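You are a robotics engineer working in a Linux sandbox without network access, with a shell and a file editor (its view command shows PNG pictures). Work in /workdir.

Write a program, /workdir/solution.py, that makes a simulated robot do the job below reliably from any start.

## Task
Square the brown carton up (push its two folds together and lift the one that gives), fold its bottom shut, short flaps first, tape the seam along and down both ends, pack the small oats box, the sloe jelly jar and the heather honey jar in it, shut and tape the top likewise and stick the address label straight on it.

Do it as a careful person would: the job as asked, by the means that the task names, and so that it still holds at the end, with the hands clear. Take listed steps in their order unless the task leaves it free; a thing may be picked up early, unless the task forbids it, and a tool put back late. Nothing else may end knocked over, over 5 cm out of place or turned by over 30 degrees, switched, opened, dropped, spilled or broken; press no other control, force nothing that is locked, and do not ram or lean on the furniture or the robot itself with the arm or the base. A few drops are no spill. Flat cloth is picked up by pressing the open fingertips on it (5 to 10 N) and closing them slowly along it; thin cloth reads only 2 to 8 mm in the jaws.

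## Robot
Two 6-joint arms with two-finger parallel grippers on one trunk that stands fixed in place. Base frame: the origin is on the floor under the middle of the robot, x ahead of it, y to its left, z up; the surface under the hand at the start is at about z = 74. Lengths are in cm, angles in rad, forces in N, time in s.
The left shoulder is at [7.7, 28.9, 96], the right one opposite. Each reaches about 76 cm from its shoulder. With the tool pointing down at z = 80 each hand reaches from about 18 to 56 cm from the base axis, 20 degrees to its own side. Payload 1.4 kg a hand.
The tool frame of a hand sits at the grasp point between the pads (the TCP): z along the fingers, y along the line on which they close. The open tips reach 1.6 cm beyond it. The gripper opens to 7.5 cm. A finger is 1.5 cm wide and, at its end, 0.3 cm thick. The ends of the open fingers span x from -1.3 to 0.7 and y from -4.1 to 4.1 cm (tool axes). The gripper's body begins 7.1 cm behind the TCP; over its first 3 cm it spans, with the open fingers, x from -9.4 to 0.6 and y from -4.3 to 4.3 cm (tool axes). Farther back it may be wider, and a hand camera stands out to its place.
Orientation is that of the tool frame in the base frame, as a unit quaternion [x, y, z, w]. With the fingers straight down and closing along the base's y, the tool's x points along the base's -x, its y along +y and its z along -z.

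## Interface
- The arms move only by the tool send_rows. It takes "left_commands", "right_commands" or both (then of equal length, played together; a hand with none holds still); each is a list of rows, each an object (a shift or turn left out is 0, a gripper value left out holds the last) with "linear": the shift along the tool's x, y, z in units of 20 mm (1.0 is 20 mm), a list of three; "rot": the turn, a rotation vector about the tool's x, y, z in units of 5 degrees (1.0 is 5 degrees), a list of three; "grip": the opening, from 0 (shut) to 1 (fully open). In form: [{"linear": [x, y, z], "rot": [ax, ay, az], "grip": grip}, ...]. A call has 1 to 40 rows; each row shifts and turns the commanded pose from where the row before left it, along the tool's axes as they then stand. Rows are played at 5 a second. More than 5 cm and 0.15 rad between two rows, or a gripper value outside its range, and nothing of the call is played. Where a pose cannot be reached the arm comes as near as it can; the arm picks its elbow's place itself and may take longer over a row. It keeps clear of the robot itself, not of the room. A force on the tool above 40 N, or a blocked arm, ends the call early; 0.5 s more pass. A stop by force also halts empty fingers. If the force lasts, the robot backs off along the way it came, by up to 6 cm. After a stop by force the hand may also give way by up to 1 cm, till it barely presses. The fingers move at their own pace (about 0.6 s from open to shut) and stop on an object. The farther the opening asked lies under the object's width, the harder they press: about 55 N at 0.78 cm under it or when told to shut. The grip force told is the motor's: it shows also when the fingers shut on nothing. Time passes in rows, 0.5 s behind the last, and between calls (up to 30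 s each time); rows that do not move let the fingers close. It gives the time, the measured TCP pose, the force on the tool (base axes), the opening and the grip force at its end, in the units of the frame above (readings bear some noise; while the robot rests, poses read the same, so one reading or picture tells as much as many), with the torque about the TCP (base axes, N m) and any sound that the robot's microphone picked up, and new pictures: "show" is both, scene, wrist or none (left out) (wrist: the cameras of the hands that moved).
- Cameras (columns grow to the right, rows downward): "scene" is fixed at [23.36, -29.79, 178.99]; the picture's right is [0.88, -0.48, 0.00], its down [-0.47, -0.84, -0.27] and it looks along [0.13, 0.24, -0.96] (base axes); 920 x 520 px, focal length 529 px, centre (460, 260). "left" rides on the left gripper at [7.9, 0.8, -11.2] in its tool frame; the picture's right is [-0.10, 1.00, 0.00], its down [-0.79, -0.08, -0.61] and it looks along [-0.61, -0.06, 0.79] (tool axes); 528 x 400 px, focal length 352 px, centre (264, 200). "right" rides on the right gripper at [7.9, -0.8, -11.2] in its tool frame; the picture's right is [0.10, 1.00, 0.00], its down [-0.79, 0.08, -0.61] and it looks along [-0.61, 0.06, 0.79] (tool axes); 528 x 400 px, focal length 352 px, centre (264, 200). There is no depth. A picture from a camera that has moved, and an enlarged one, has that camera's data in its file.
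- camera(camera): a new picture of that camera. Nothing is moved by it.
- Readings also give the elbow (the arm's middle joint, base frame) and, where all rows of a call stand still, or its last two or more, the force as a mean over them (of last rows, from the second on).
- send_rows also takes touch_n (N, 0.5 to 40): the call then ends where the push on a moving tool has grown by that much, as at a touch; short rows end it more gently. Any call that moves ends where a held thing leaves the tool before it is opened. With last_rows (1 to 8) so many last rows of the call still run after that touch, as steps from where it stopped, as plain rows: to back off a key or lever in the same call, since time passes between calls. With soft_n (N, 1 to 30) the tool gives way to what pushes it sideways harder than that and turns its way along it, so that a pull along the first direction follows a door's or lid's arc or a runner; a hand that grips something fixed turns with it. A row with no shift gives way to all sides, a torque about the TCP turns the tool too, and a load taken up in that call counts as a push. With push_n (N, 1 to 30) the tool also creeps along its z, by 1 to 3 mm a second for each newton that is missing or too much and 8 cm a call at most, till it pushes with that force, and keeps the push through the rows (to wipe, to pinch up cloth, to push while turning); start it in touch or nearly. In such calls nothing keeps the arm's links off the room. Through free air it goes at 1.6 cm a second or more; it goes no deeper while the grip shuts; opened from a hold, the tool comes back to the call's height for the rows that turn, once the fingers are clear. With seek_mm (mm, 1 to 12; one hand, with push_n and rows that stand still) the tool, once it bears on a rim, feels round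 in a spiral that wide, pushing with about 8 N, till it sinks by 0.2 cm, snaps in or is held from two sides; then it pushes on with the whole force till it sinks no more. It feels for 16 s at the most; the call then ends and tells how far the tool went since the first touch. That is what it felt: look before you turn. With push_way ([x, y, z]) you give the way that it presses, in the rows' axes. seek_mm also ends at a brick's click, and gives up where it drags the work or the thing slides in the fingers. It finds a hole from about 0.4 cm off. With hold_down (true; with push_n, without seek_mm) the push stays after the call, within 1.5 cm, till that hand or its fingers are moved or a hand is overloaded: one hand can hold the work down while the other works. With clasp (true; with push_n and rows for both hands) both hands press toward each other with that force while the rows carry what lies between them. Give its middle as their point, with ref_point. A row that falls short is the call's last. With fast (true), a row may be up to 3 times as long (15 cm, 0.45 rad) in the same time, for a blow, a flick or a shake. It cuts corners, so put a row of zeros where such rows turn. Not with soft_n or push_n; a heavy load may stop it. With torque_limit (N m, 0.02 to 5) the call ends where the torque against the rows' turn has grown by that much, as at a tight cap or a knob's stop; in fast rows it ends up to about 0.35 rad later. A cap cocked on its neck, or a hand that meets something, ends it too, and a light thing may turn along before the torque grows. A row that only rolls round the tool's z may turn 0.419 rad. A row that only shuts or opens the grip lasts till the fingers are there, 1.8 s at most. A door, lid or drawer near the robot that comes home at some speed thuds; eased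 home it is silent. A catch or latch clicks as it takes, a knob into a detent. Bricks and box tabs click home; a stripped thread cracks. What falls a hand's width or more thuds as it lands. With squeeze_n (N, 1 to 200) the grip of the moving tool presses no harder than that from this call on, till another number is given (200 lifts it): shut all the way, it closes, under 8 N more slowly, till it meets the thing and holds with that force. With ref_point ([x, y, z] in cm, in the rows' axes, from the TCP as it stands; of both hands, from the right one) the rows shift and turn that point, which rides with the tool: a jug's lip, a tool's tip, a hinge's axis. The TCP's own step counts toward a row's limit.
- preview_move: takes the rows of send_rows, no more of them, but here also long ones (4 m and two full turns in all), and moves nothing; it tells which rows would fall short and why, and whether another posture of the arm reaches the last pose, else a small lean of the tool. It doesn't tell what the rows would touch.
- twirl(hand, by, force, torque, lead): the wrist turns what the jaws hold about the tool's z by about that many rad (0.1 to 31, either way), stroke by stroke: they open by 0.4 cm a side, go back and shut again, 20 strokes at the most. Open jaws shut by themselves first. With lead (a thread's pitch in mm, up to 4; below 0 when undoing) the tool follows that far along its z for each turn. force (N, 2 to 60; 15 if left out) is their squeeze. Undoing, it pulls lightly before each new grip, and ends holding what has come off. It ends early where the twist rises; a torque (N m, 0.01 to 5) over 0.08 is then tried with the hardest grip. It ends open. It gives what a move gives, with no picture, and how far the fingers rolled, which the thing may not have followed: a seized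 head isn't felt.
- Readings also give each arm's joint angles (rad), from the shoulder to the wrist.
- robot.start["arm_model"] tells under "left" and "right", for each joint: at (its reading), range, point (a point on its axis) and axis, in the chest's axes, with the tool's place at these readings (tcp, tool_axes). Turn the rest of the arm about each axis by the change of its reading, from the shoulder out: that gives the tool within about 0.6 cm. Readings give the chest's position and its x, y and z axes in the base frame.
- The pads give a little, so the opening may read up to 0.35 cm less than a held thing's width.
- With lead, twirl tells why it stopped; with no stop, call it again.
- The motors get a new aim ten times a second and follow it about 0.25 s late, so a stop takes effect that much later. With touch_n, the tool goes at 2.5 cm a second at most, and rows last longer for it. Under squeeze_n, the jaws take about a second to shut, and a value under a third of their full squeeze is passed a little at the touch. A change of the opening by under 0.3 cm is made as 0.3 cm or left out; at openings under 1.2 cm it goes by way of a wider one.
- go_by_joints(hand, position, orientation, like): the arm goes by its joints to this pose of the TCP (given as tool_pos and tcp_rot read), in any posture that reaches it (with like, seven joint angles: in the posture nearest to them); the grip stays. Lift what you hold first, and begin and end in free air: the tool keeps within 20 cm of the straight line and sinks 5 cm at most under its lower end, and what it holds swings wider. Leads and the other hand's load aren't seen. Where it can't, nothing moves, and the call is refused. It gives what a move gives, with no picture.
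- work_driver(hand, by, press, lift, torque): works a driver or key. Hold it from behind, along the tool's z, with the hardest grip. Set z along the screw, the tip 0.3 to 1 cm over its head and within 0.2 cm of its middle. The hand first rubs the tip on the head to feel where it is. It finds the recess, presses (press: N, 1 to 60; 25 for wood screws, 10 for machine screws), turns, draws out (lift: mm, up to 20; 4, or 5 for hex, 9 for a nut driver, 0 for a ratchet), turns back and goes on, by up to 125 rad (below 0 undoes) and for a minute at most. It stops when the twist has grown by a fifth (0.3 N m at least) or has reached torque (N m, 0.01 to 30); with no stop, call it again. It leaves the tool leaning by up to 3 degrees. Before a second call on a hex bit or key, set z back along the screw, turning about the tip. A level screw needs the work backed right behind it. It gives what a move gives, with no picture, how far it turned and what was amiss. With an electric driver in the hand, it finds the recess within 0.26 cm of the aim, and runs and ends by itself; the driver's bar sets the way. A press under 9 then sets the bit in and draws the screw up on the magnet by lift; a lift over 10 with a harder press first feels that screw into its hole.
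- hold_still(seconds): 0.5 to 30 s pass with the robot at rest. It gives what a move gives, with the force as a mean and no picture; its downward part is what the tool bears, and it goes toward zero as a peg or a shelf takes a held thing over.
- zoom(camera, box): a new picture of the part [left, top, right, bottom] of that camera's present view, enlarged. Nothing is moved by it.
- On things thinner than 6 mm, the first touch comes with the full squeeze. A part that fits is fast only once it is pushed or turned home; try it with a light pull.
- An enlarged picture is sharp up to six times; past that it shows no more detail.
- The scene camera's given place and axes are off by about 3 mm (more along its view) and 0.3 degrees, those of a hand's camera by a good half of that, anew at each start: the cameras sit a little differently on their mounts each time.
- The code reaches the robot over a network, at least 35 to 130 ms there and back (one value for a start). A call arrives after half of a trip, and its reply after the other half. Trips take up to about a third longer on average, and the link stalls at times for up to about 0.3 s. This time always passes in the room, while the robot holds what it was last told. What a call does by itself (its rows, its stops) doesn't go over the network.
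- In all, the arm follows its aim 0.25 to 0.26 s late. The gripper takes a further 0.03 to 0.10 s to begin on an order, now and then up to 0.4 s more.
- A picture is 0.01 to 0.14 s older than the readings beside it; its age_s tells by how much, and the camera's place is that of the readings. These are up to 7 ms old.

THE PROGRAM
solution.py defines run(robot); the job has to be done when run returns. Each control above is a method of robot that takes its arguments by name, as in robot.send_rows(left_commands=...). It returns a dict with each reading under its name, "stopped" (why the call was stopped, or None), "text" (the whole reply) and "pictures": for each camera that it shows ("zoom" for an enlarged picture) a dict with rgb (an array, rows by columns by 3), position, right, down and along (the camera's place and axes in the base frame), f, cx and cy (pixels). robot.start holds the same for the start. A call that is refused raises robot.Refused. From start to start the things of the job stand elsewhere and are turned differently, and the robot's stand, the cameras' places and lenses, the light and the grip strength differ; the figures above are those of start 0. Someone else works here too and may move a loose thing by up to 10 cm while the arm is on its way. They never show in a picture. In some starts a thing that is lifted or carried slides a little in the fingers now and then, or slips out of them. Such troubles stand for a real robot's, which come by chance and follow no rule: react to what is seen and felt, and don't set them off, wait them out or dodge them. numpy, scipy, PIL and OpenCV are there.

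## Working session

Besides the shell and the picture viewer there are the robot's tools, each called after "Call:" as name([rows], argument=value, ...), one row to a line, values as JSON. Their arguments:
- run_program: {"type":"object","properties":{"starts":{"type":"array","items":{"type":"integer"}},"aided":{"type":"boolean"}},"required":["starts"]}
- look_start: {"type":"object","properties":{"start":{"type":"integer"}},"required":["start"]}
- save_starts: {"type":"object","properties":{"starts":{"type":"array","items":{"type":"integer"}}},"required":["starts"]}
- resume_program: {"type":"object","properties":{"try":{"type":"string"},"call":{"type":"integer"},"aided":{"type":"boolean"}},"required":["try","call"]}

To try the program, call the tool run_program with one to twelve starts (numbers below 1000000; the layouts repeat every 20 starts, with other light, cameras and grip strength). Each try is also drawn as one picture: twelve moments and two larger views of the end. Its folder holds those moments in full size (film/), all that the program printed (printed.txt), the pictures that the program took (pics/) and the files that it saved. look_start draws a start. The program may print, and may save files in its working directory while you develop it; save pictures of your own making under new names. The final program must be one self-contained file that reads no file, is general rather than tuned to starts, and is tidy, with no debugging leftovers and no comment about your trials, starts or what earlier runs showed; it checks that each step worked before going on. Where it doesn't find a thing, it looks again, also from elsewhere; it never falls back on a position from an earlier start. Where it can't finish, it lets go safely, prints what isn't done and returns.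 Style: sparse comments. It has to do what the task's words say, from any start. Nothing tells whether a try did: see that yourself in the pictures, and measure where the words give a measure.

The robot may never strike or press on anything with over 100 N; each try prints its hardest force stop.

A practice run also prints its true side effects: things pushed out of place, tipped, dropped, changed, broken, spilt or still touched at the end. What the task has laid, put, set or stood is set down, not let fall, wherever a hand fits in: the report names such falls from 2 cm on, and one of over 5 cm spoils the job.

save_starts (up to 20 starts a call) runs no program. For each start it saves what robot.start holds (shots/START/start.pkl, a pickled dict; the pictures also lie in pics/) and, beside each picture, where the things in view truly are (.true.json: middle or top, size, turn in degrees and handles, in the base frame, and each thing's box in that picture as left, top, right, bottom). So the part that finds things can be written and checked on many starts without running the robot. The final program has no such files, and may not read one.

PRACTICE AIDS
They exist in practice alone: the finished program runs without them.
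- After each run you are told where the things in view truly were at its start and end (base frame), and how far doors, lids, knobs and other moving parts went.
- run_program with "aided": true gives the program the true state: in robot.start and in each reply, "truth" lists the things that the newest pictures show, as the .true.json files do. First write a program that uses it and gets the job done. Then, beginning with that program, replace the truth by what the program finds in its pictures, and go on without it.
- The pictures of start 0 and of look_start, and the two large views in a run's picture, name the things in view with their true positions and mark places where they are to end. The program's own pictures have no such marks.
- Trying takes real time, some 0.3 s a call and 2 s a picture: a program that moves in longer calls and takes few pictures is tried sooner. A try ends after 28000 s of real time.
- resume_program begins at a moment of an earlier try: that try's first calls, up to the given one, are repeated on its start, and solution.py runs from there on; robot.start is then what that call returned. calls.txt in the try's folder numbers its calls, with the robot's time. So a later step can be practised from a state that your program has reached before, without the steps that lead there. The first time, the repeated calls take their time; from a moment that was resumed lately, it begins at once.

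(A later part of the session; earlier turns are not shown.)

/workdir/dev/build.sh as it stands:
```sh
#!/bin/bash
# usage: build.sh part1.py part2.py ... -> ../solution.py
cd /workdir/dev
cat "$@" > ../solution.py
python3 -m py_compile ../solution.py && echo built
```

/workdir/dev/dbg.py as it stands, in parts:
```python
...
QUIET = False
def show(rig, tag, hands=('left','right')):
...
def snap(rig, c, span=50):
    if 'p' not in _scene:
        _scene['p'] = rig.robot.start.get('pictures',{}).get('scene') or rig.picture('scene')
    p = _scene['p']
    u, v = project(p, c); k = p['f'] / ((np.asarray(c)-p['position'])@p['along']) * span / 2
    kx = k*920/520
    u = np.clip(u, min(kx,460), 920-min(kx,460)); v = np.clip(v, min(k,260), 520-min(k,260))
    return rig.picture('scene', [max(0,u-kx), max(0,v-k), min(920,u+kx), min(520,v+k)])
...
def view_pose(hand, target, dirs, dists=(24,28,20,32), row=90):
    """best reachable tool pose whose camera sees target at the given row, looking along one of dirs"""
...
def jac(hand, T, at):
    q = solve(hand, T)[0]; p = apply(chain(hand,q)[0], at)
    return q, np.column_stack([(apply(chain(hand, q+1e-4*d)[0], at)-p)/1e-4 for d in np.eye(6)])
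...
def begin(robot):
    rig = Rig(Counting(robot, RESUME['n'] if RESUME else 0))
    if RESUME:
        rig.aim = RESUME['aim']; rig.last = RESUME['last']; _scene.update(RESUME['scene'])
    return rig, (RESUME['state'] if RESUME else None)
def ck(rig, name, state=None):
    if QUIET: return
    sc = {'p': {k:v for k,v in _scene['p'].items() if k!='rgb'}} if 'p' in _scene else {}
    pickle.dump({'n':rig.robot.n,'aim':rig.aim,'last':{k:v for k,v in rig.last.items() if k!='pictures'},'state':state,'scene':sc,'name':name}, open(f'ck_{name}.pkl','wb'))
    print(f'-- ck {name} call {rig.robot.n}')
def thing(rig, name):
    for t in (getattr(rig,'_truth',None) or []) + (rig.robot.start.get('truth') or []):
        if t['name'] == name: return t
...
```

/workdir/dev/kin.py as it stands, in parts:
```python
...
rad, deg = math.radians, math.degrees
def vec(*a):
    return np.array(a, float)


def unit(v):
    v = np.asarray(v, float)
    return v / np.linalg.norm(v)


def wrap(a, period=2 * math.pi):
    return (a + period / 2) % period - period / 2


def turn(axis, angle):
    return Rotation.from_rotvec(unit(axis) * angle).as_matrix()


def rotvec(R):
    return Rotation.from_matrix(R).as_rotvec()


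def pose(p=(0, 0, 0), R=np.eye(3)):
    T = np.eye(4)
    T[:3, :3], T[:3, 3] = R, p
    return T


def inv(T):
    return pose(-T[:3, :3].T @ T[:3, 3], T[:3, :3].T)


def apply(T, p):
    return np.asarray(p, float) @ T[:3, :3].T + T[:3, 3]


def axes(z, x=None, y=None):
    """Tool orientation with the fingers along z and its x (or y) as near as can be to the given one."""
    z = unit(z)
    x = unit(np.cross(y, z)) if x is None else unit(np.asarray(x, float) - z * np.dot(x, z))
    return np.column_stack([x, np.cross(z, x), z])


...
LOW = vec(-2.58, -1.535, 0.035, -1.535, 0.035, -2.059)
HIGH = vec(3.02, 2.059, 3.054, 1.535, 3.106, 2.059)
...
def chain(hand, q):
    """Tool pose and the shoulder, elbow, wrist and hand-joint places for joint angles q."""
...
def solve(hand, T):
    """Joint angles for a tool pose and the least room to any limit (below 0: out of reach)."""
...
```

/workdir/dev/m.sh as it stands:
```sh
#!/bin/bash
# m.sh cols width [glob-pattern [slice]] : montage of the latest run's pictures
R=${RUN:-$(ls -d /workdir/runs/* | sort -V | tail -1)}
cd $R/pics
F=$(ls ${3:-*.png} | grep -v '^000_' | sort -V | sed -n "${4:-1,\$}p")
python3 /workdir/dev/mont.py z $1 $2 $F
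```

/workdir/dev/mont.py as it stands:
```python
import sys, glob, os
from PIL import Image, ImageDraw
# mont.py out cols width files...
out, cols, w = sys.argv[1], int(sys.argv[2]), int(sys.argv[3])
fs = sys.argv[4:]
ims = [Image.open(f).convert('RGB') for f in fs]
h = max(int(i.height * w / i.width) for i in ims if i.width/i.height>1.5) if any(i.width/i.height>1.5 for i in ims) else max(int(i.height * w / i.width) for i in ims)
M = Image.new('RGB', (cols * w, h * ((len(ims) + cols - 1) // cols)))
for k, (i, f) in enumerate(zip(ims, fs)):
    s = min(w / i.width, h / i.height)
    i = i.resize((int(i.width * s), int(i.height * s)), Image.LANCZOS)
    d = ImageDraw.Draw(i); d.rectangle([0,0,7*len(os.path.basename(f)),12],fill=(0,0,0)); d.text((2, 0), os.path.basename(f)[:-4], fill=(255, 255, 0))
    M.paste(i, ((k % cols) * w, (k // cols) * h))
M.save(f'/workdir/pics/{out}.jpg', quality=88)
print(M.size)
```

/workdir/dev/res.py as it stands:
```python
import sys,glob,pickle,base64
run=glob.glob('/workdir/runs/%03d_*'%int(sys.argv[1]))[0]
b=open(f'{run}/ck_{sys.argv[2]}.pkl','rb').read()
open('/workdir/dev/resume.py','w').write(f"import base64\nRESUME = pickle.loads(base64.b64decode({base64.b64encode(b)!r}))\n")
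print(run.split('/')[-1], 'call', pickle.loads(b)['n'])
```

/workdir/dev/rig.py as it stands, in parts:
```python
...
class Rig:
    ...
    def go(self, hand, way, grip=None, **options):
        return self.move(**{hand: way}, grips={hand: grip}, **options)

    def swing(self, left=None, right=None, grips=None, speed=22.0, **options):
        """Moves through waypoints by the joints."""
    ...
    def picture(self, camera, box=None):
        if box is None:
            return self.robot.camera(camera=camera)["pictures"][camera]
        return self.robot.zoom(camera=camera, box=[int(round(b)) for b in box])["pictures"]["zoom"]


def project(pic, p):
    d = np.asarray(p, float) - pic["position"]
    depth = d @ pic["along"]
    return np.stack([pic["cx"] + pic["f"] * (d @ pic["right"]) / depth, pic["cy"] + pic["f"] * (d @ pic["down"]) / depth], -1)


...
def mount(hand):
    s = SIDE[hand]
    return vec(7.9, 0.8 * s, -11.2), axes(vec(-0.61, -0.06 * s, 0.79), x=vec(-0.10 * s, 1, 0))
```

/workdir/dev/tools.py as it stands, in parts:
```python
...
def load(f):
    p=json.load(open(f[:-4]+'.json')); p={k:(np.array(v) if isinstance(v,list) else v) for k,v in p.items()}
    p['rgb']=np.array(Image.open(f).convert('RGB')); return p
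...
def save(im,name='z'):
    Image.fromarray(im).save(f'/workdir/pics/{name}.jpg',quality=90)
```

View /workdir/pics/z.jpg

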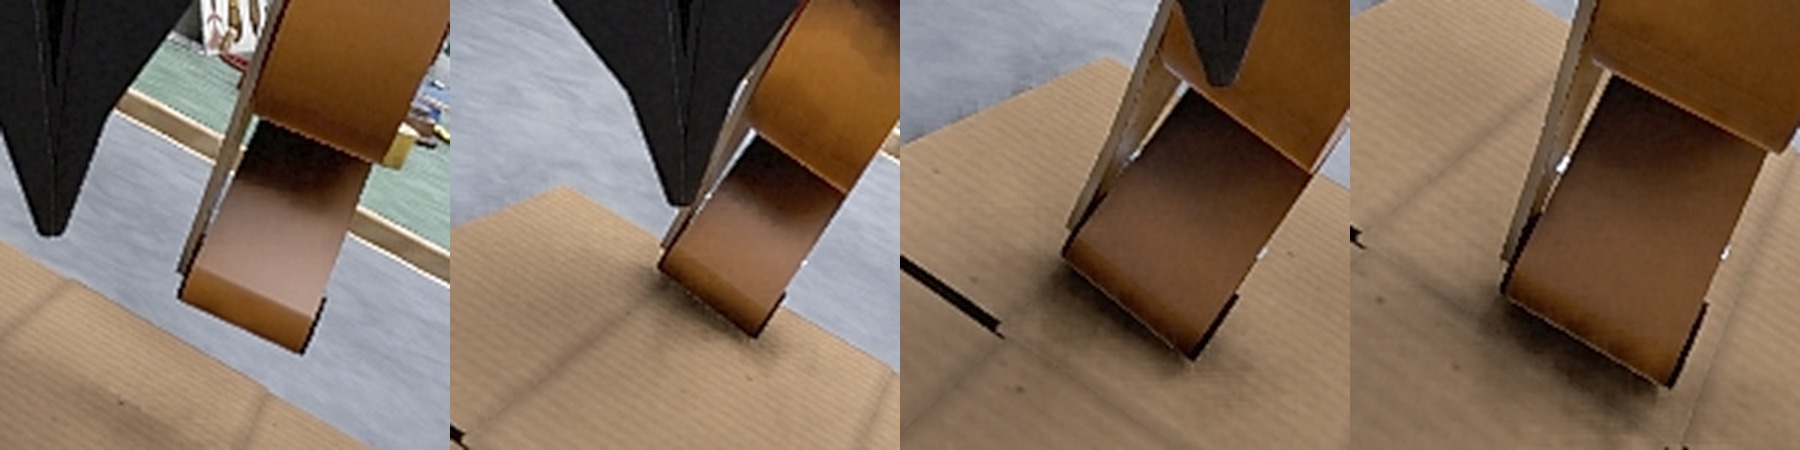

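```bash
cd /workdir/dev; cat > gfit.py <<'EOF'
exec(open('tools.py').read())
import pickle
from scipy.optimize import least_squares
KP = vec(80,80,80,10,10,10)
def gun_true(g, guess):
    def res(x):
        R=Rotation.from_rotvec(x).as_matrix()@guess[:3,:3]
        h=np.array(g['handles'][0]); c=np.array(g['centre'])
        hor=math.hypot(R[0,0],R[1,0])
        half=np.abs(R[2])@vec(30.7,12.5,5.8)/2
        return np.r_[(R@vec(9.4,1.65,0)-(c-h))/0.1, wrap(math.atan2(R[1,0],R[0,0])-rad(g['yaw']))*57/0.4, (deg(math.acos(np.clip(R[2,2],-1,1)))-g['tilt'])/0.4, (2*half-(g['foot_top_z'][1]-g['foot_top_z'][0]))/0.1]
    s=least_squares(res,np.zeros(3)+1e-3); R=Rotation.from_rotvec(s.x).as_matrix()@guess[:3,:3]
    return pose(g['handles'][0],R), s.cost
if __name__=='__main__':
  L=pickle.load(open(sys.argv[1]+'/log.pkl','rb'))
  z=vec(math.sin(rad(15)),0,-math.cos(rad(15))); G=pose((4.5,0,-0.9),axes(z,x=X))
  seen=set()
  for l in L:
    g=[t for t in l['truth'] if 'gun' in t['name']]
    if not g or l['last']['time'] in seen: continue
    seen.add(l['last']['time'])
    Tr=l['right']@inv(G); Tt,c=gun_true(g[0],Tr)
    D=inv(Tr)@Tt
    q=solve('right',l['right'])[0]; qa=solve('right',l['aim']['right'])[0]
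    print(l['last']['time'],'cost%.1f'%c,'off(gun axes)',D[:3,3],np.degrees(rotvec(D[:3,:3])),'roller true',apply(Tt,vec(22.9,-3.35,0)),'err',apply(Tt,vec(22.9,-3.35,0))-apply(Tr,vec(22.9,-3.35,0)),'tau',KP*(qa-q),'q',q)
    # fit weight
    J=lambda p: np.array([(apply(chain('right',q+1e-4*d)[0]@inv(G),p)-apply(chain('right',q)[0]@inv(G),p))[2]/1e-4 for d in np.eye(6)])/100
    print('     model 5N@(11,1,0)',5*J(vec(11,1,0)), 'F',l['last']['right_contact_force'],l['last']['right_ft_torque'])
EOF
python3 gfit.py /workdir/runs/011_start13
```

```text
6.4 cost0.0 off(gun axes) [ -0.09  -0.09 -11.94] [-0.03  0.12 -0.13] roller true [ 58.92 -62.82  76.9 ] err [ -0.04  -0.14 -11.99] tau [-0.45  1.34 -1.51  0.02 -0.1   0.11] q [-0.93  0.65  1.43  0.94  1.33  2.03]
     model 5N@(11,1,0) [ 0.   -2.34 -1.54 -0.32 -0.7   0.01] F [-0.7, 2.9, -0.2] [-0.01, 0.03, 0.02]
9.4 cost0.0 off(gun axes) [-0.07 -0.01  0.16] [0.05 0.23 0.23] roller true [ 58.92 -62.82  76.9 ] err [-0.07  0.07  0.06] tau [-0.22  0.92  0.31  0.02 -0.05  0.02] q [-0.93  0.86  1.59  0.57  1.33  2.04]
     model 5N@(11,1,0) [ 0.   -2.35 -1.34 -0.33 -0.7   0.01] F [2.0, -2.0, 0.4] [0.02, 0.03, 0.03]
10.9 cost0.8 off(gun axes) [0.02 0.04 0.19] [-0.08  0.24  0.56] roller true [ 58.91 -62.73  76.9 ] err [0.01 0.27 0.1 ] tau [ 0.    0.77  0.49 -0.01 -0.04  0.02] q [-0.93  0.87  1.58  0.58  1.33  2.04]
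     model 5N@(11,1,0) [ 0.   -2.35 -1.34 -0.33 -0.7   0.01] F [-0.1, 0.3, 0.9] [0.06, 0.29, -0.03]
13.3 cost0.7 off(gun axes) [-0.09 -0.06 -0.09] [0.45 0.01 0.71] roller true [ 57.33 -61.74  83.61] err [-0.1   0.22 -0.1 ] tau [-0.39 -3.11 -2.12 -0.09 -0.51 -0.04] q [-0.93  0.7   1.47  0.94  1.38  2.04]
     model 5N@(11,1,0) [ 0.   -2.26 -1.42 -0.24 -0.67 -0.02] F [0.3, 0.3, -5.8] [-0.12, 0.28, 0.02]
20.4 cost0.2 off(gun axes) [-0.23 -0.    0.81] [0.09 3.37 1.06] roller true [ 38.14 -38.92  81.37] err [ 0.61 -0.23  0.31] tau [ 0.28 -1.86 -0.8  -0.96  0.15 -0.38] q [-0.01 -0.5   2.65 -0.23  1.61 -0.49]
     model 5N@(11,1,0) [-0.   -1.55 -2.18 -0.99  0.12 -0.29] F [1.3, -1.7, -2.2] [0.28, 0.03, -0.01]
24.0 cost0.1 off(gun axes) [-0.61  0.26  0.78] [1.06 3.6  1.75] roller true [ 43.85 -40.63  76.9 ] err [ 0.67 -0.49  1.04] tau [-0.04  1.17  1.48  0.46 -0.06  0.16] q [-0.01 -0.06  2.91 -1.14  1.63 -0.54]
     model 5N@(11,1,0) [ 0.   -1.7  -1.78 -1.14  0.06 -0.32] F [-0.3, 0.3, 4.3] [-0.21, 0.08, 0.0]
26.2 cost0.6 off(gun axes) [-0.4   0.51  0.69] [0.19 3.26 1.26] roller true [ 42.8  -33.95  77.03] err [ 0.59 -0.61  0.91] tau [ 0.56  1.1   0.39  0.69 -0.26  0.83] q [ 0.38 -0.03  2.88 -1.12  2.03 -0.51]
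     model 5N@(11,1,0) [ 0.   -1.52 -1.56 -0.93  0.11 -0.34] F [-1.8, -2.1, 4.2] [-0.64, -0.03, 0.09]
28.1 cost0.2 off(gun axes) [-0.32  0.5   0.69] [1.09 3.36 1.17] roller true [ 42.72 -27.48  77.19] err [ 0.69 -0.63  0.83] tau [ 0.55  1.66  0.7   0.77 -0.28  0.95] q [ 0.62  0.04  2.78 -1.06  2.27 -0.45]
     model 5N@(11,1,0) [ 0.   -1.49 -1.43 -0.76  0.14 -0.33] F [-0.9, -2.2, 5.2] [-0.74, -0.09, 0.07]
30.4 cost0.3 off(gun axes) [-0.1  -0.02  0.66] [-0.34  3.21  1.97] roller true [ 38.36 -25.21  77.54] err [ 0.69 -0.58  0.38] tau [ 0.17 -2.04 -2.24 -0.4   0.26 -0.21] q [ 0.69 -0.14  2.66 -0.54  2.28 -0.31]
     model 5N@(11,1,0) [ 0.   -1.4  -1.59 -0.63  0.29 -0.32] F [0.2, -0.2, -6.6] [0.26, -0.04, 0.0]
```

```bash
cd /workdir/dev; cat >> dbg.py <<'EOF'
from scipy.optimize import least_squares
def gun_true(g, guess):
    def res(x):
        R=Rotation.from_rotvec(x).as_matrix()@guess[:3,:3]
        h=np.array(g['handles'][0]); c=np.array(g['centre'])
        half=np.abs(R[2])@vec(30.7,12.5,5.8)/2
        return np.r_[(R@vec(9.4,1.65,0)-(c-h))/0.1, wrap(math.atan2(R[1,0],R[0,0])-rad(g['yaw']))*57/0.4*math.hypot(R[0,0],R[1,0]), (deg(math.acos(np.clip(R[2,2],-1,1)))-g['tilt'])/0.4, (2*half-(g['foot_top_z'][1]-g['foot_top_z'][0]))/0.1]
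    s=least_squares(res,np.zeros(3)+1e-3)
    return pose(g['handles'][0],Rotation.from_rotvec(s.x).as_matrix()@guess[:3,:3])
def burdened(hand, T, loads):
    """aim that puts the tool at T under outside forces [(point in tool axes, force)]"""
    q = solve(hand, T)[0]; tau = np.zeros(6)
    for at, F in loads:
        tau += jac(hand, T, at)[1].T @ np.asarray(F,float)/100
    return chain(hand, q - tau/KP)[0]
EOF
cat > e4.py <<'EOF'

ROLLER=vec(22.9,-3.35,0)
def gun_at(P,t,psi):
    u=-Z*math.cos(psi)-t*math.sin(psi); v=-t*math.cos(psi)+Z*math.sin(psi)
    R=np.column_stack([u,v,np.cross(u,v)])
    return pose(P-R@ROLLER,R)
def run(robot):
    rig, st = begin(robot)
    if st is None: st = pickle.load(open('/workdir/runs/011_start13/ck_up.pkl','rb'))['state']
    c,e,n,G,P,t = st
    G = [G]
    def aim(P, psi, F=0*Z, lean=0):
        g = gun_at(P,t,rad(psi)); g = pose(P)@pose(R=turn(t,rad(lean)))@pose(-P)@g
        return burdened('right', g@G[0], [(apply(inv(G[0]),vec(11,1,0)), -5*Z), (apply(inv(G[0]),ROLLER), F)])
    def look(tag, cam='left', fix=False):
        show(rig, tag, ('right',)); rig.picture(cam)
        if QUIET: return
        g = thing(rig,'red tape gun'); T = gun_true(g, rig.at('right')@inv(G[0]))
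        print('      roller', apply(T,ROLLER), 'tilt', g['tilt'], 'psi %.0f' % deg(math.atan2(-T[:3,0]@t, -T[2,0])), 'yaw err %.0f' % deg(T[:3,2]@t), [x['name'] for x in rig._truth if 'tape' in x['name'] and 'gun' not in x['name']])
        if fix: G[0] = inv(T)@rig.at('right')
    P = c + 22*e + 8.5*n + 2.5*Z
    p, Rm = mount('left')
    rig.swing(left=view_pose('left', P-6*e+1*Z, [vec(0.3,-1,-0.45),vec(0,-1,-0.45),vec(0.6,-1,-0.45)], (34,38), row=60), right=aim(P+4*Z, 20))
    look('above', fix=True)
    rig.go('right', [aim(P+0.5*Z,20), aim(P,20,6*Z)], speed=4); look('press')
    rig.go('right', aim(P+6*t,20,6*Z), speed=4); look('drag')
    rig.go('right', aim(P+12*t,20,6*Z), speed=4); look('drag'); snap(rig, P+4*t, 30)
    ck(rig,'laid',(c,e,n,G[0],P,t))
    rig.go('right', aim(P+14*t+4*Z,20), speed=4); look('up'); snap(rig, P+4*t, 30)
EOF
python3 res.py 11 up; ./build.sh kin.py rig.py dbg.py resume.py e4.py && python3 mock.py 13
```

```text
011_start13 call 14
built
mock time 12 calls 12
```

Call:
resume_program(try="011_start13", call=14, aided=true)

```text
start 13: the program ran to its end; ended at 34 s after 12 calls; force stops 0; side effects: parcel gun is still touched; picture: runs/012_start13/film.png
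truly, at the start (base frame, cm): small oats box middle [33.7, 13.1, 75.8], turned -134.0 degrees; brown carton inside top [35.1, -20.0, 81.8], turned -86.0 degrees; sloe jelly jar middle [42.3, 0.0, 77.1], turned -162.0 degrees; heather honey jar middle [56.8, 4.0, 77.1], turned 83.0 degrees; address label middle [50.6, 17.5, 81.5], turned -91.0 degrees; brown carton left bottom flap middle [30.8, -16.8, 74.8], turned to 0.0 degrees (shut 90.0, open 0.0); brown carton front bottom flap middle [30.7, -20.3, 74.2], turned to 0.0 degrees (shut 90.0, open 0.0); brown carton left wall middle [39.3, -16.2, 74.8], turned to 2.0 degrees (shut 90.0, open 0.0); brown carton back bottom flap middle [31.6, -35.3, 75.1], turned to 0.0 degrees (shut 90.0, open 0.0); brown carton back wall middle [40.5, -34.7, 75.1], turned to 178.0 degrees (shut 90.0, open 0.0); brown carton left top flap middle [47.8, -15.7, 74.8], turned to 0.0 degrees (shut 90.0, open 0.0); brown carton front top flap middle [48.4, -19.2, 74.2], turned to 0.0 degrees (shut 90.0, open 0.0); brown carton back top flap middle [49.3, -34.1, 75.1], turned to 0.0 degrees (shut 90.0, open 0.0); label feeder middle [53.2, 17.4, 77.7], turned -91.0 degrees; carton leaflet middle [74.1, -27.2, 87.3], turned -85.0 degrees
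truly, at the end (base frame, cm): small oats box middle [33.7, 13.1, 75.8], turned -134.0 degrees; brown carton inside top [35.1, -20.0, 81.8], turned -86.0 degrees; sloe jelly jar middle [42.3, 0.0, 77.1], turned -162.0 degrees; heather honey jar middle [56.8, 4.0, 77.1], turned 83.0 degrees; address label middle [50.6, 17.5, 81.5], turned -91.0 degrees; red tape gun middle [48.4, -28.6, 94.1], turned -90.0 degrees; brown carton left wall middle [39.3, -16.2, 74.8], turned to 2.0 degrees (shut 90.0, open 0.0); brown carton left top flap middle [47.8, -15.7, 74.8], turned to 0.0 degrees (shut 90.0, open 0.0); brown carton front top flap middle [48.4, -19.2, 74.2], turned to 0.0 degrees (shut 90.0, open 0.0); brown carton left bottom flap middle [30.8, -16.8, 74.8], turned to 0.0 degrees (shut 90.0, open 0.0); brown carton front bottom flap middle [30.7, -20.3, 74.2], turned to -0.0 degrees (shut 90.0, open 0.0); brown carton back wall middle [40.5, -34.7, 75.1], turned to 178.0 degrees (shut 90.0, open 0.0); brown carton back top flap middle [49.3, -34.1, 75.1], turned to 0.5 degrees (shut 90.0, open 0.0); brown carton back bottom flap middle [31.6, -35.3, 75.1], turned to 0.0 degrees (shut 90.0, open 0.0); carton leaflet middle [74.1, -27.2, 87.3], turned -85.0 degrees; label feeder middle [53.2, 17.4, 77.7], turned -91.0 degrees
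truly, parts that move: brown carton left bottom flap turns from 90 (shut) to 0 (open) degrees: 0 at the start, 0 to 0 on the way, 0 at the end; brown carton front bottom flap turns from 90 (shut) to 0 (open) degrees: 0 at the start, 0 to 0 on the way, -0 at the end; brown carton left wall turns from 90 (shut) to 0 (open) degrees: 2 at the start, 2 to 2 on the way, 2 at the end; brown carton back bottom flap turns from 90 (shut) to 0 (open) degrees: 0 at the start, 0 to 0 on the way, 0 at the end; brown carton back wall turns from 90 (shut) to 0 (open) degrees: 178 at the start, 178 to 178 on the way, 178 at the end; brown carton left top flap turns from 90 (shut) to 0 (open) degrees: 0 at the start, 0 to 0 on the way, 0 at the end; brown carton front top flap turns from 90 (shut) to 0 (open) degrees: 0 at the start, 0 to 0 on the way, 0 at the end; brown carton back top flap turns from 90 (shut) to 0 (open) degrees: 0 at the start, 0 to 0.5 on the way, 0.5 at the end
[22.0] above | r [ 50.  -37.7  99.5] e[-1.5  0.6 -4.5] r9.0 F[-2  1 -4] w2.19
      roller [ 50.01 -41.21  81.51] tilt 94 psi 21 yaw err -0 []
[25.7] press | r [ 50.5 -37.8  94.5] e[0.2 0.  0.9] r1.1 F[0 0 3] w2.19
      roller [ 49.07 -40.96  76.63] tilt 89 psi 20 yaw err -1 []
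[28.0] drag | r [ 50.5 -32.6  94.5] e[ 0.6 -0.6  0.9] r2.6 F[ 1 -1  1] w2.19
      roller [ 49.42 -36.68  76.84] tilt 90 psi 22 yaw err -0 []
[30.3] drag | r [ 50.  -26.6  94.8] e[ 0.5 -0.6  1.1] r2.7 F[ 0 -1  2] w2.19
      roller [ 48.91 -30.79  77.05] tilt 90 psi 22 yaw err -1 []
-- ck laid call 23
[33.4] up | r [ 49.7 -25.1  97.7] e[-1.3 -1.1 -5. ] r8.9 F[ 1 -2 -7] w2.19
      roller [ 48.13 -28.86  79.66] tilt 89 psi 21 yaw err 1 []
```

```bash
cd /workdir/dev; ./m.sh 4 460
```

```text
(1840, 520)
```

View /workdir/pics/z.jpg

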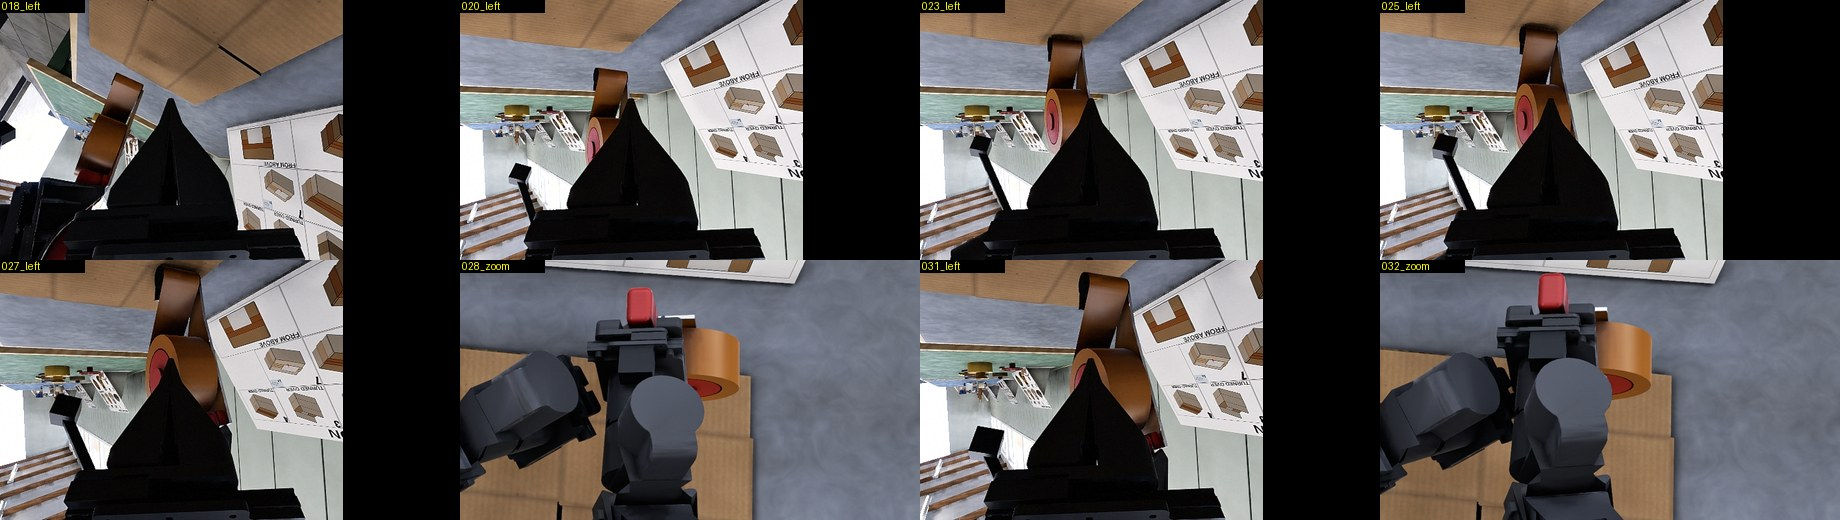

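```bash
cd /workdir/dev; python3 - <<'EOF'
from PIL import Image
R='/workdir/runs/012_start13/pics/'
ims=[]
for f,b in (('023_left',(150,10,300,160)),('025_left',(170,0,320,150)),('027_left',(200,0,350,150)),('031_left',(210,0,360,150))):
    ims.append(Image.open(R+f+'.png').crop(b).rotate(180).resize((450,450),Image.LANCZOS).point(lambda v:255*(v/255)**0.7))
W=Image.new('RGB',(1800,450))
for i,m in enumerate(ims): W.paste(m,(450*i,0))
W.save('/workdir/pics/z.jpg',quality=92)
EOF
ls /workdir/runs/004_start11/pics /workdir/runs/005_start13/pics /workdir/runs/002_start8/pics
```

```text
/workdir/runs/002_start8/pics:
000_left.json
000_left.png
000_right.json
000_right.png
000_scene.json
000_scene.png
001_zoom.json
001_zoom.png
002_zoom.json
002_zoom.png
003_zoom.json
003_zoom.png
004_zoom.json
004_zoom.png
005_zoom.json
005_zoom.png
006_zoom.json
006_zoom.png

/workdir/runs/004_start11/pics:
000_left.json
000_left.png
000_right.json
000_right.png
000_scene.json
000_scene.png
002_zoom.json
002_zoom.png
005_right.json
005_right.png
006_zoom.json
006_zoom.png
008_right.json
008_right.png
010_zoom.json
010_zoom.png
012_right.json
012_right.png
013_zoom.json
013_zoom.png
016_right.json
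016_right.png
017_zoom.json
017_zoom.png
019_right.json
019_right.png
020_zoom.json
020_zoom.png

/workdir/runs/005_start13/pics:
000_left.json
000_left.png
000_right.json
000_right.png
000_scene.json
000_scene.png
005_zoom.json
005_zoom.png
007_zoom.json
007_zoom.png
009_zoom.json
009_zoom.png
012_zoom.json
012_zoom.png
014_zoom.json
014_zoom.png
016_zoom.json
016_zoom.png
018_zoom.json
018_zoom.png
020_zoom.json
020_zoom.png
023_zoom.json
023_zoom.png
```

View /workdir/pics/z.jpg

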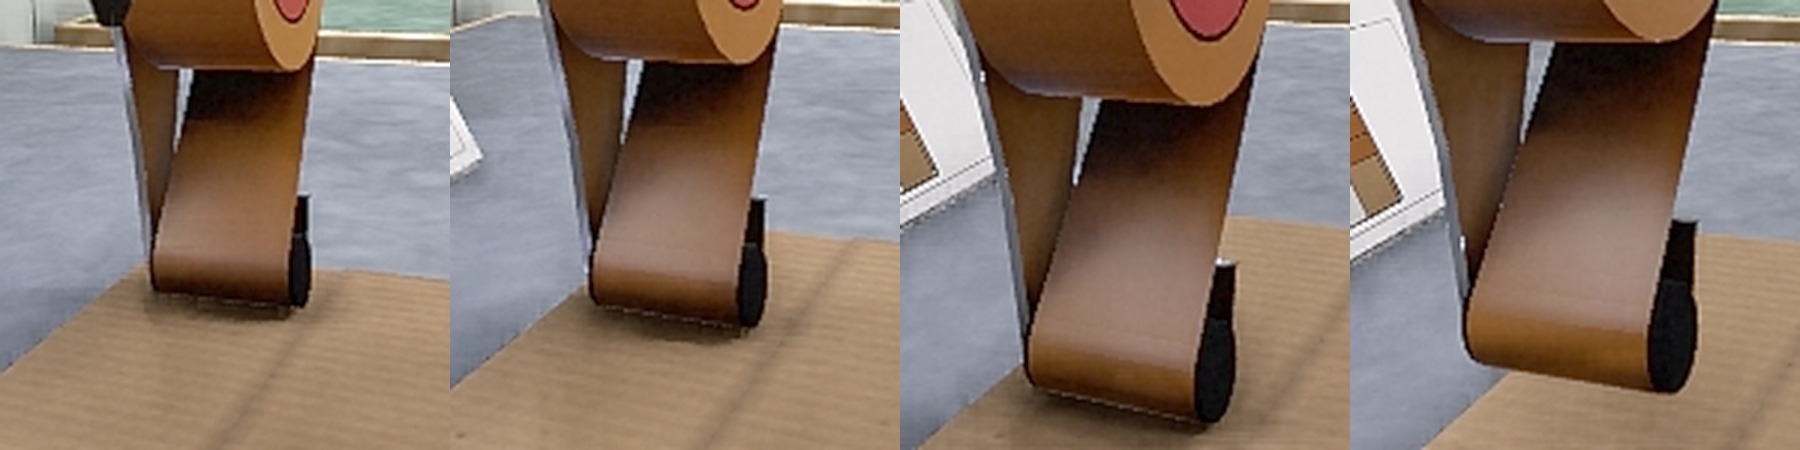

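```bash
cd /workdir/dev; python3 - <<'EOF'
s=open('e4.py').read()
i=s.index("    P = c + 22*e + 8.5*n")
s=s[:i]+'''    P = c + 22*e + 1*n + 2.5*Z
    rig.swing(left=view_pose('left', P-6*e+1*Z, [vec(0.0,-1,-0.5),vec(-0.3,-1,-0.5)], (46,44), row=60), right=aim(P+4*Z, 20))
    look('above', fix=True)
    for psi, dn in ((60,2), (-33,2), (40,8.5)):
        P = c + 23*e + dn*n + 2.4*Z
        rig.go('right', [aim(P+3*Z,psi), aim(P+0.5*Z,psi)], speed=10)
        rig.go('right', aim(P,psi,13*Z), speed=4, rest=5); look('press %d'%psi)
        rig.go('right', aim(P+9*t,psi,13*Z), speed=4); look('drag')
        rig.go('right', aim(P+10*t+5*Z,psi), speed=4); look('up')
'''
open('e4.py','w').write(s)
EOF
./build.sh kin.py rig.py dbg.py resume.py e4.py && python3 mock.py 13
```

```text
built
MOCK call 1 left room -0.06 [-0.45  0.27  1.31  1.59  1.55 -0.83] [ 31.5  45.6 103.1]
MOCK call 8 right room -0.07 [0.75 0.7  0.89 1.61 1.74 0.25] [35.1 -5.4 98. ]
MOCK call 10 right room 0.02 [0.71 0.58 1.09 1.52 1.72 0.3 ] [34.1 -7.1 97.7]
mock time 42 calls 23
```

Call:
resume_program(try="011_start13", call=14, aided=true)

```text
start 13: the program ran to its end; ended at 64 s after 23 calls; force stops 0; side effects: parcel gun is still touched; picture: runs/013_start13/film.png
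truly, at the start (base frame, cm): small oats box middle [33.7, 13.1, 75.8], turned -134.0 degrees; brown carton inside top [35.1, -20.0, 81.8], turned -86.0 degrees; sloe jelly jar middle [42.3, 0.0, 77.1], turned -162.0 degrees; heather honey jar middle [56.8, 4.0, 77.1], turned 83.0 degrees; address label middle [50.6, 17.5, 81.5], turned -91.0 degrees; brown carton left bottom flap middle [30.8, -16.8, 74.8], turned to 0.0 degrees (shut 90.0, open 0.0); brown carton front bottom flap middle [30.7, -20.3, 74.2], turned to 0.0 degrees (shut 90.0, open 0.0); brown carton left wall middle [39.3, -16.2, 74.8], turned to 2.0 degrees (shut 90.0, open 0.0); brown carton back bottom flap middle [31.6, -35.3, 75.1], turned to 0.0 degrees (shut 90.0, open 0.0); brown carton back wall middle [40.5, -34.7, 75.1], turned to 178.0 degrees (shut 90.0, open 0.0); brown carton left top flap middle [47.8, -15.7, 74.8], turned to 0.0 degrees (shut 90.0, open 0.0); brown carton front top flap middle [48.4, -19.2, 74.2], turned to 0.0 degrees (shut 90.0, open 0.0); brown carton back top flap middle [49.3, -34.1, 75.1], turned to 0.0 degrees (shut 90.0, open 0.0); label feeder middle [53.2, 17.4, 77.7], turned -91.0 degrees; carton leaflet middle [74.1, -27.2, 87.3], turned -85.0 degrees
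truly, at the end (base frame, cm): small oats box middle [33.7, 13.1, 75.8], turned -134.0 degrees; brown carton inside top [35.1, -20.0, 81.8], turned -86.0 degrees; sloe jelly jar middle [42.3, 0.0, 77.1], turned -162.0 degrees; address label middle [50.6, 17.5, 81.5], turned -91.0 degrees; red tape gun middle [48.5, -27.5, 94.8], turned -88.0 degrees; brown carton left top flap middle [47.8, -15.7, 74.8], turned to 0.0 degrees (shut 90.0, open 0.0); brown carton left wall middle [39.3, -16.2, 74.8], turned to 2.0 degrees (shut 90.0, open 0.0); brown carton front top flap middle [48.4, -19.2, 74.2], turned to 0.0 degrees (shut 90.0, open 0.0); brown carton back top flap middle [49.3, -34.1, 75.1], turned to 0.4 degrees (shut 90.0, open 0.0); brown carton left bottom flap middle [30.8, -16.8, 74.8], turned to 0.0 degrees (shut 90.0, open 0.0); brown carton back wall middle [40.5, -34.7, 75.1], turned to 178.0 degrees (shut 90.0, open 0.0); brown carton front bottom flap middle [30.7, -20.3, 74.2], turned to -0.0 degrees (shut 90.0, open 0.0); carton leaflet middle [74.1, -27.2, 87.3], turned -85.0 degrees; brown carton back bottom flap middle [31.6, -35.3, 75.1], turned to 0.0 degrees (shut 90.0, open 0.0); label feeder middle [53.2, 17.4, 77.7], turned -91.0 degrees
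truly, parts that move: brown carton left bottom flap turns from 90 (shut) to 0 (open) degrees: 0 at the start, 0 to 0 on the way, 0 at the end; brown carton front bottom flap turns from 90 (shut) to 0 (open) degrees: 0 at the start, 0 to 0 on the way, -0 at the end; brown carton left wall turns from 90 (shut) to 0 (open) degrees: 2 at the start, 2 to 2 on the way, 2 at the end; brown carton back bottom flap turns from 90 (shut) to 0 (open) degrees: 0 at the start, 0 to 0 on the way, 0 at the end; brown carton back wall turns from 90 (shut) to 0 (open) degrees: 178 at the start, 178 to 178 on the way, 178 at the end; brown carton left top flap turns from 90 (shut) to 0 (open) degrees: 0 at the start, 0 to 0 on the way, 0 at the end; brown carton front top flap turns from 90 (shut) to 0 (open) degrees: 0 at the start, 0 to 0 on the way, 0 at the end; brown carton back top flap turns from 90 (shut) to 0 (open) degrees: 0 at the start, 0 to 0.4 on the way, 0.4 at the end
[21.9] above | r [ 42.5 -38.4  99.2] e[-1.5  0.6 -4.4] r9.4 F[-2  1 -4] w2.19
      roller [ 42.35 -42.01  81.23] tilt 93 psi 22 yaw err -1 []
[28.2] press 60 | r [ 43.4 -28.3  88. ] e[ 1.2 -0.4  3.5] r7.9 F[ 0 -1  7] w2.19
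      roller [ 42.76 -42.54  76.37] tilt 90 psi 58 yaw err 1 []
[31.4] drag | r [ 42.6 -20.2  87.8] e[ 0.  -1.6  1.6] r8.9 F[-1 -3  7] w2.19
      roller [ 41.74 -35.05  76.61] tilt 89 psi 61 yaw err 2 []
[34.4] up | r [ 42.8 -18.8  93. ] e[-0.4 -0.2 -2.2] r3.3 F[ 2  1 -7] w2.18
      roller [ 42.22 -33.03  81.1 ] tilt 90 psi 59 yaw err 1 []
[42.3] press -33 | r [ 45.5 -55.6  90.1] e[0.1 1.7 2.5] r8.7 F[0 0 8] w2.19
      roller [ 43.06 -43.17  76.36] tilt 90 psi -30 yaw err -1 []
[45.4] drag | r [ 45.2 -47.6  90.3] e[0.6 0.2 2.6] r6.9 F[ 0 -3  6] w2.21
      roller [ 42.94 -35.26  76.8 ] tilt 91 psi -31 yaw err -1 []
[48.7] up | r [ 44.5 -45.2  94.3] e[-0.8 -0.1 -2.7] r4.8 F[ 1  0 -6] w2.18
      roller [ 41.58 -32.63  81.08] tilt 90 psi -33 yaw err -2 []
[56.8] press 40 | r [ 50.  -32.8  92. ] e[ 3.  -0.6  6.3] r13.0 F[-2  1  8] w2.18
      roller [ 48.69 -42.2   76.55] tilt 89 psi 39 yaw err 1 []
[59.6] drag | r [ 49.3 -24.8  91.8] e[ 1.9 -1.1  4.6] r9.5 F[-1 -2  7] w2.18
      roller [ 47.77 -35.2   76.76] tilt 88 psi 42 yaw err 2 []
[63.9] up | r [ 49.7 -23.   97.1] e[-0.9  0.  -3.8] r6.4 F[ 0  0 -6] w2.18
      roller [ 48.53 -32.37  81.15] tilt 89 psi 40 yaw err 1 []
```

```bash
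cd /workdir/dev; ./m.sh 4 460 '*left.png' '3,$'
```

```text
(1840, 1044)
```

View /workdir/pics/z.jpg

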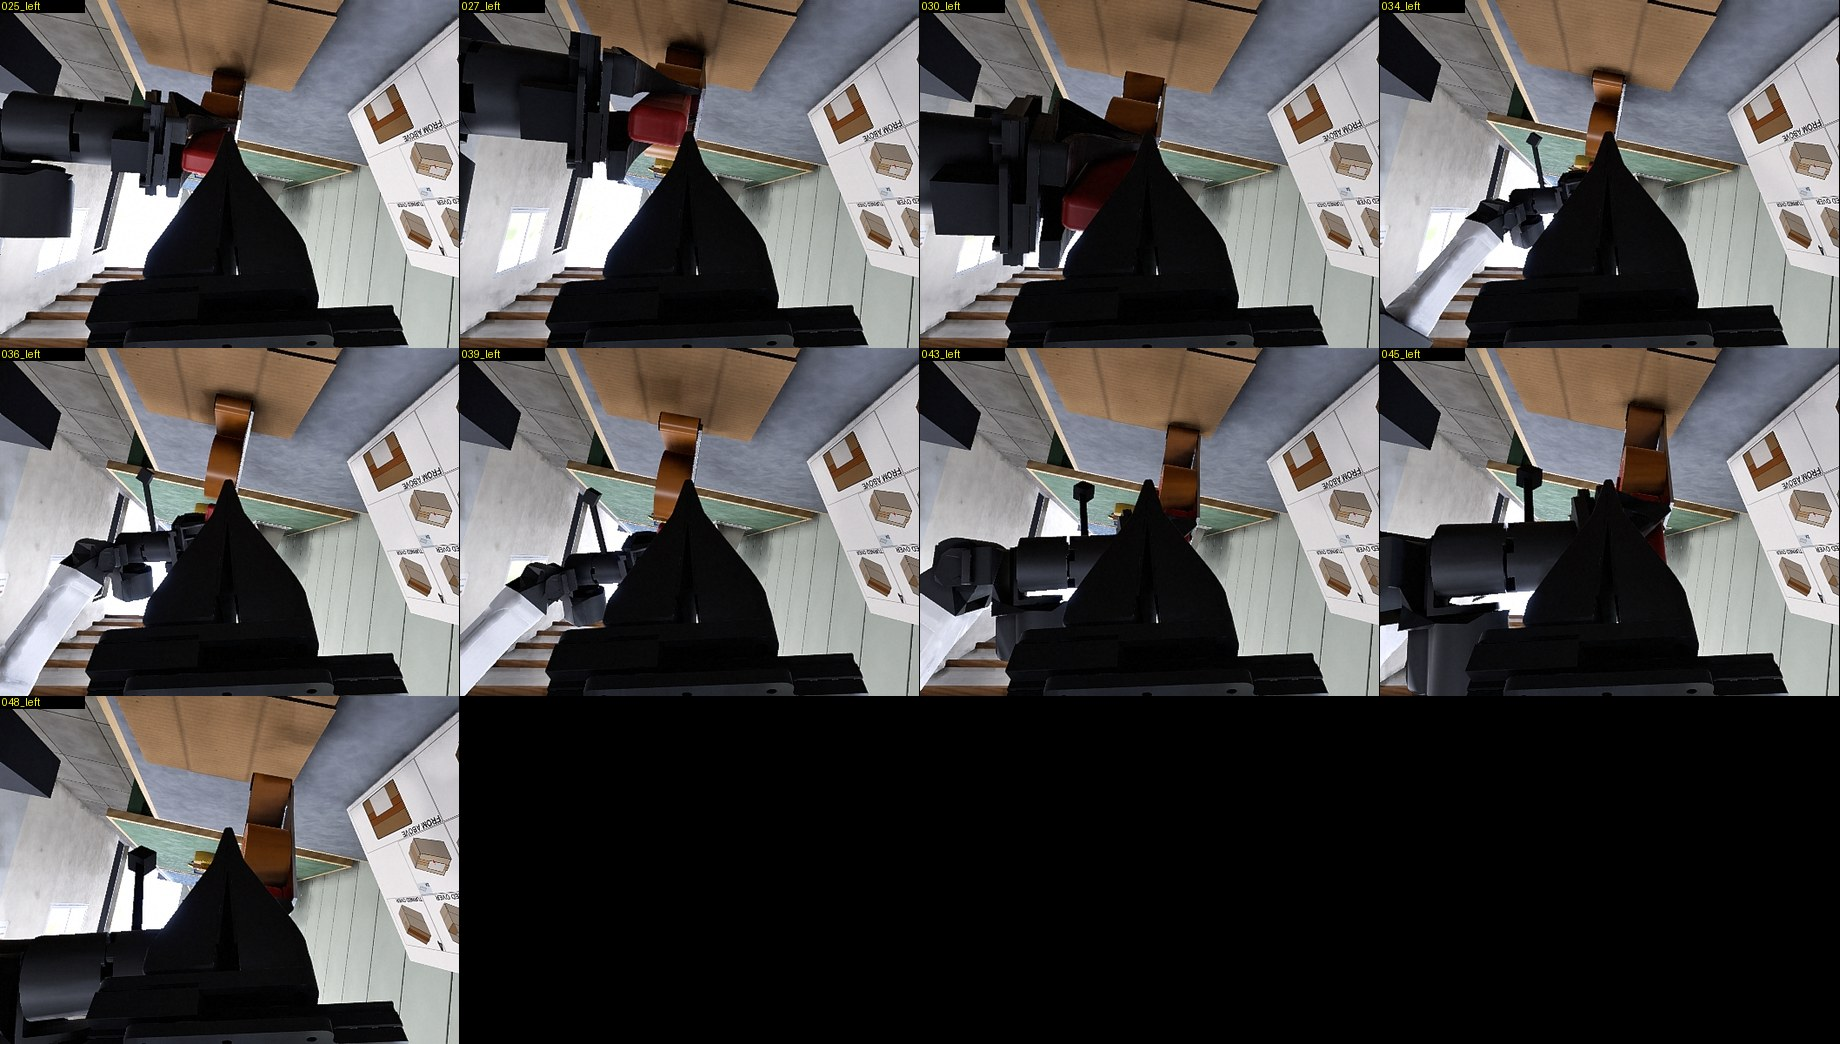

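```bash
cd /workdir/dev; cat > e5.py <<'EOF'

def run(robot):
    rig, st = begin(robot)
    L = view_pose('left', vec(44,14,76), [vec(0.45,-0.35,-1),vec(0.6,-0.3,-1)], (52,48,44), row=130)
    R = view_pose('right', vec(46,-54,76), [vec(0.5,0.0,-1),vec(0.6,0.1,-1)], (52,48,44), row=130)
    if QUIET: print(solve('left',L), L[:3,3], solve('right',R), R[:3,3])
    rig.swing(left=L, right=R)
    for cam in ('scene','left','right'): rig.picture(cam)
EOF
./build.sh kin.py rig.py dbg.py e5.py && python3 mock.py 13
```

```text
built
(array([ 1.08, -0.39,  2.1 ,  1.23,  2.28, -0.78]), np.float64(0.3016054488044726)) [ 25.89  20.71 104.58] (array([-0.5 , -0.23,  1.7 ,  1.17,  1.81, -1.66]), np.float64(0.36157049403259345)) [ 29.28 -51.97 110.61]
mock time 4 calls 4
```

```bash
cd /workdir/dev; cat > s2.py <<'EOF'
exec(open('tools.py').read())
from scipy.optimize import minimize
rng=np.random.default_rng(0)
def cam(h,q):
    T=chain(h,q)[0]; p,R=mount(h); C=T@pose(p,R)
    return dict(position=C[:3,3],right=C[:3,0],down=C[:3,1],along=C[:3,2],f=352,cx=264,cy=200)
for h,pts,q0max in (('left',[(x,y,76) for x in (18,72) for y in (-10,35)],0.0),('right',[(x,y,76) for x in (20,72) for y in (-32,-78)],-0.35)):
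    pts=np.array(pts,float)
    def cost(q):
        c=cam(h,q); d=(pts-c['position'])@c['along']
        if d.min()<5: return 1e3-d.min()
        uv=project(c,pts)
        out=np.maximum(0,np.maximum(np.array([10,10])-uv,uv-np.array([518,250]))).sum()
        lim=np.maximum(0,0.2-np.minimum(q-LOW,HIGH-q)).sum()
        tilt=math.acos(-unit(pts.mean(0)-c['position'])[2])
        return out/30+20*lim+20*max(0,q[0]-q0max)+4*tilt+0.02*d.mean()+0.3*abs(q[5])
    res=sorted((minimize(cost,rng.uniform(LOW,HIGH)*0.5+vec(-0.3,0,1,0.5,0.8,0),method='Nelder-Mead',options=dict(maxiter=1200)) for _ in range(25)),key=lambda r:r.fun)
    for r in res[:3]:
        c=cam(h,r.x); print(h,round(r.fun,2),r.x,chain(h,r.x)[0][:3,3],c['position'],project(c,pts).round().tolist())
EOF
python3 s2.py
```

```text
left 6.14 [-0.21 -0.42  1.88  1.33  1.42 -1.58] [ 28.39  36.69 105.8 ] [ 23.86  45.42 115.37] [[123.0, 293.0], [35.0, 10.0], [378.0, 230.0], [478.0, 10.0]]
left 6.22 [-2.38  0.83  2.44  1.34  1.36  0.07] [ 8.49 32.96 90.68] [-0.6  37.94 99.67] [[518.0, 104.0], [192.0, 266.0], [282.0, 10.0], [75.0, 61.0]]
left 6.27 [-0.02 -0.27  1.62  1.33  0.96  1.86] [ 33.36  17.59 116.47] [ 28.64  17.49 129.36] [[518.0, 10.0], [448.0, 347.0], [168.0, 10.0], [129.0, 254.0]]
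right 5.47 [-0.38 -1.13  2.38  1.33  1.82 -0.18] [ 11.7  -37.59  98.42] [  0.39 -32.36 104.18] [[457.0, 10.0], [53.0, 10.0], [401.0, 250.0], [208.0, 203.0]]
right 5.51 [-0.6  -1.15  2.35  1.34  1.74 -0.36] [ 10.64 -38.46  99.55] [ -0.53 -32.67 105.06] [[484.0, 10.0], [86.0, 14.0], [421.0, 250.0], [228.0, 201.0]]
right 5.63 [-0.51 -1.15  2.48  1.33  1.76  0.05] [ 11.   -36.03  95.27] [  1.21 -28.66 101.47] [[421.0, 10.0], [78.0, 127.0], [475.0, 250.0], [263.0, 250.0]]
```

```bash
cd /workdir/dev; cat > e5.py <<'EOF'

def run(robot):
    rig, st = begin(robot)
    rig.swing(left=chain('left',vec(-0.15,-0.3,1.75,1.3,1.3,-1.45))[0], right=chain('right',vec(-0.55,-0.3,1.75,1.25,1.6,-1.55))[0])
    for cam in ('scene','left','right'): rig.picture(cam)
EOF
./build.sh kin.py rig.py dbg.py e5.py && python3 mock.py 13
```

```text
built
mock time 3 calls 4
```

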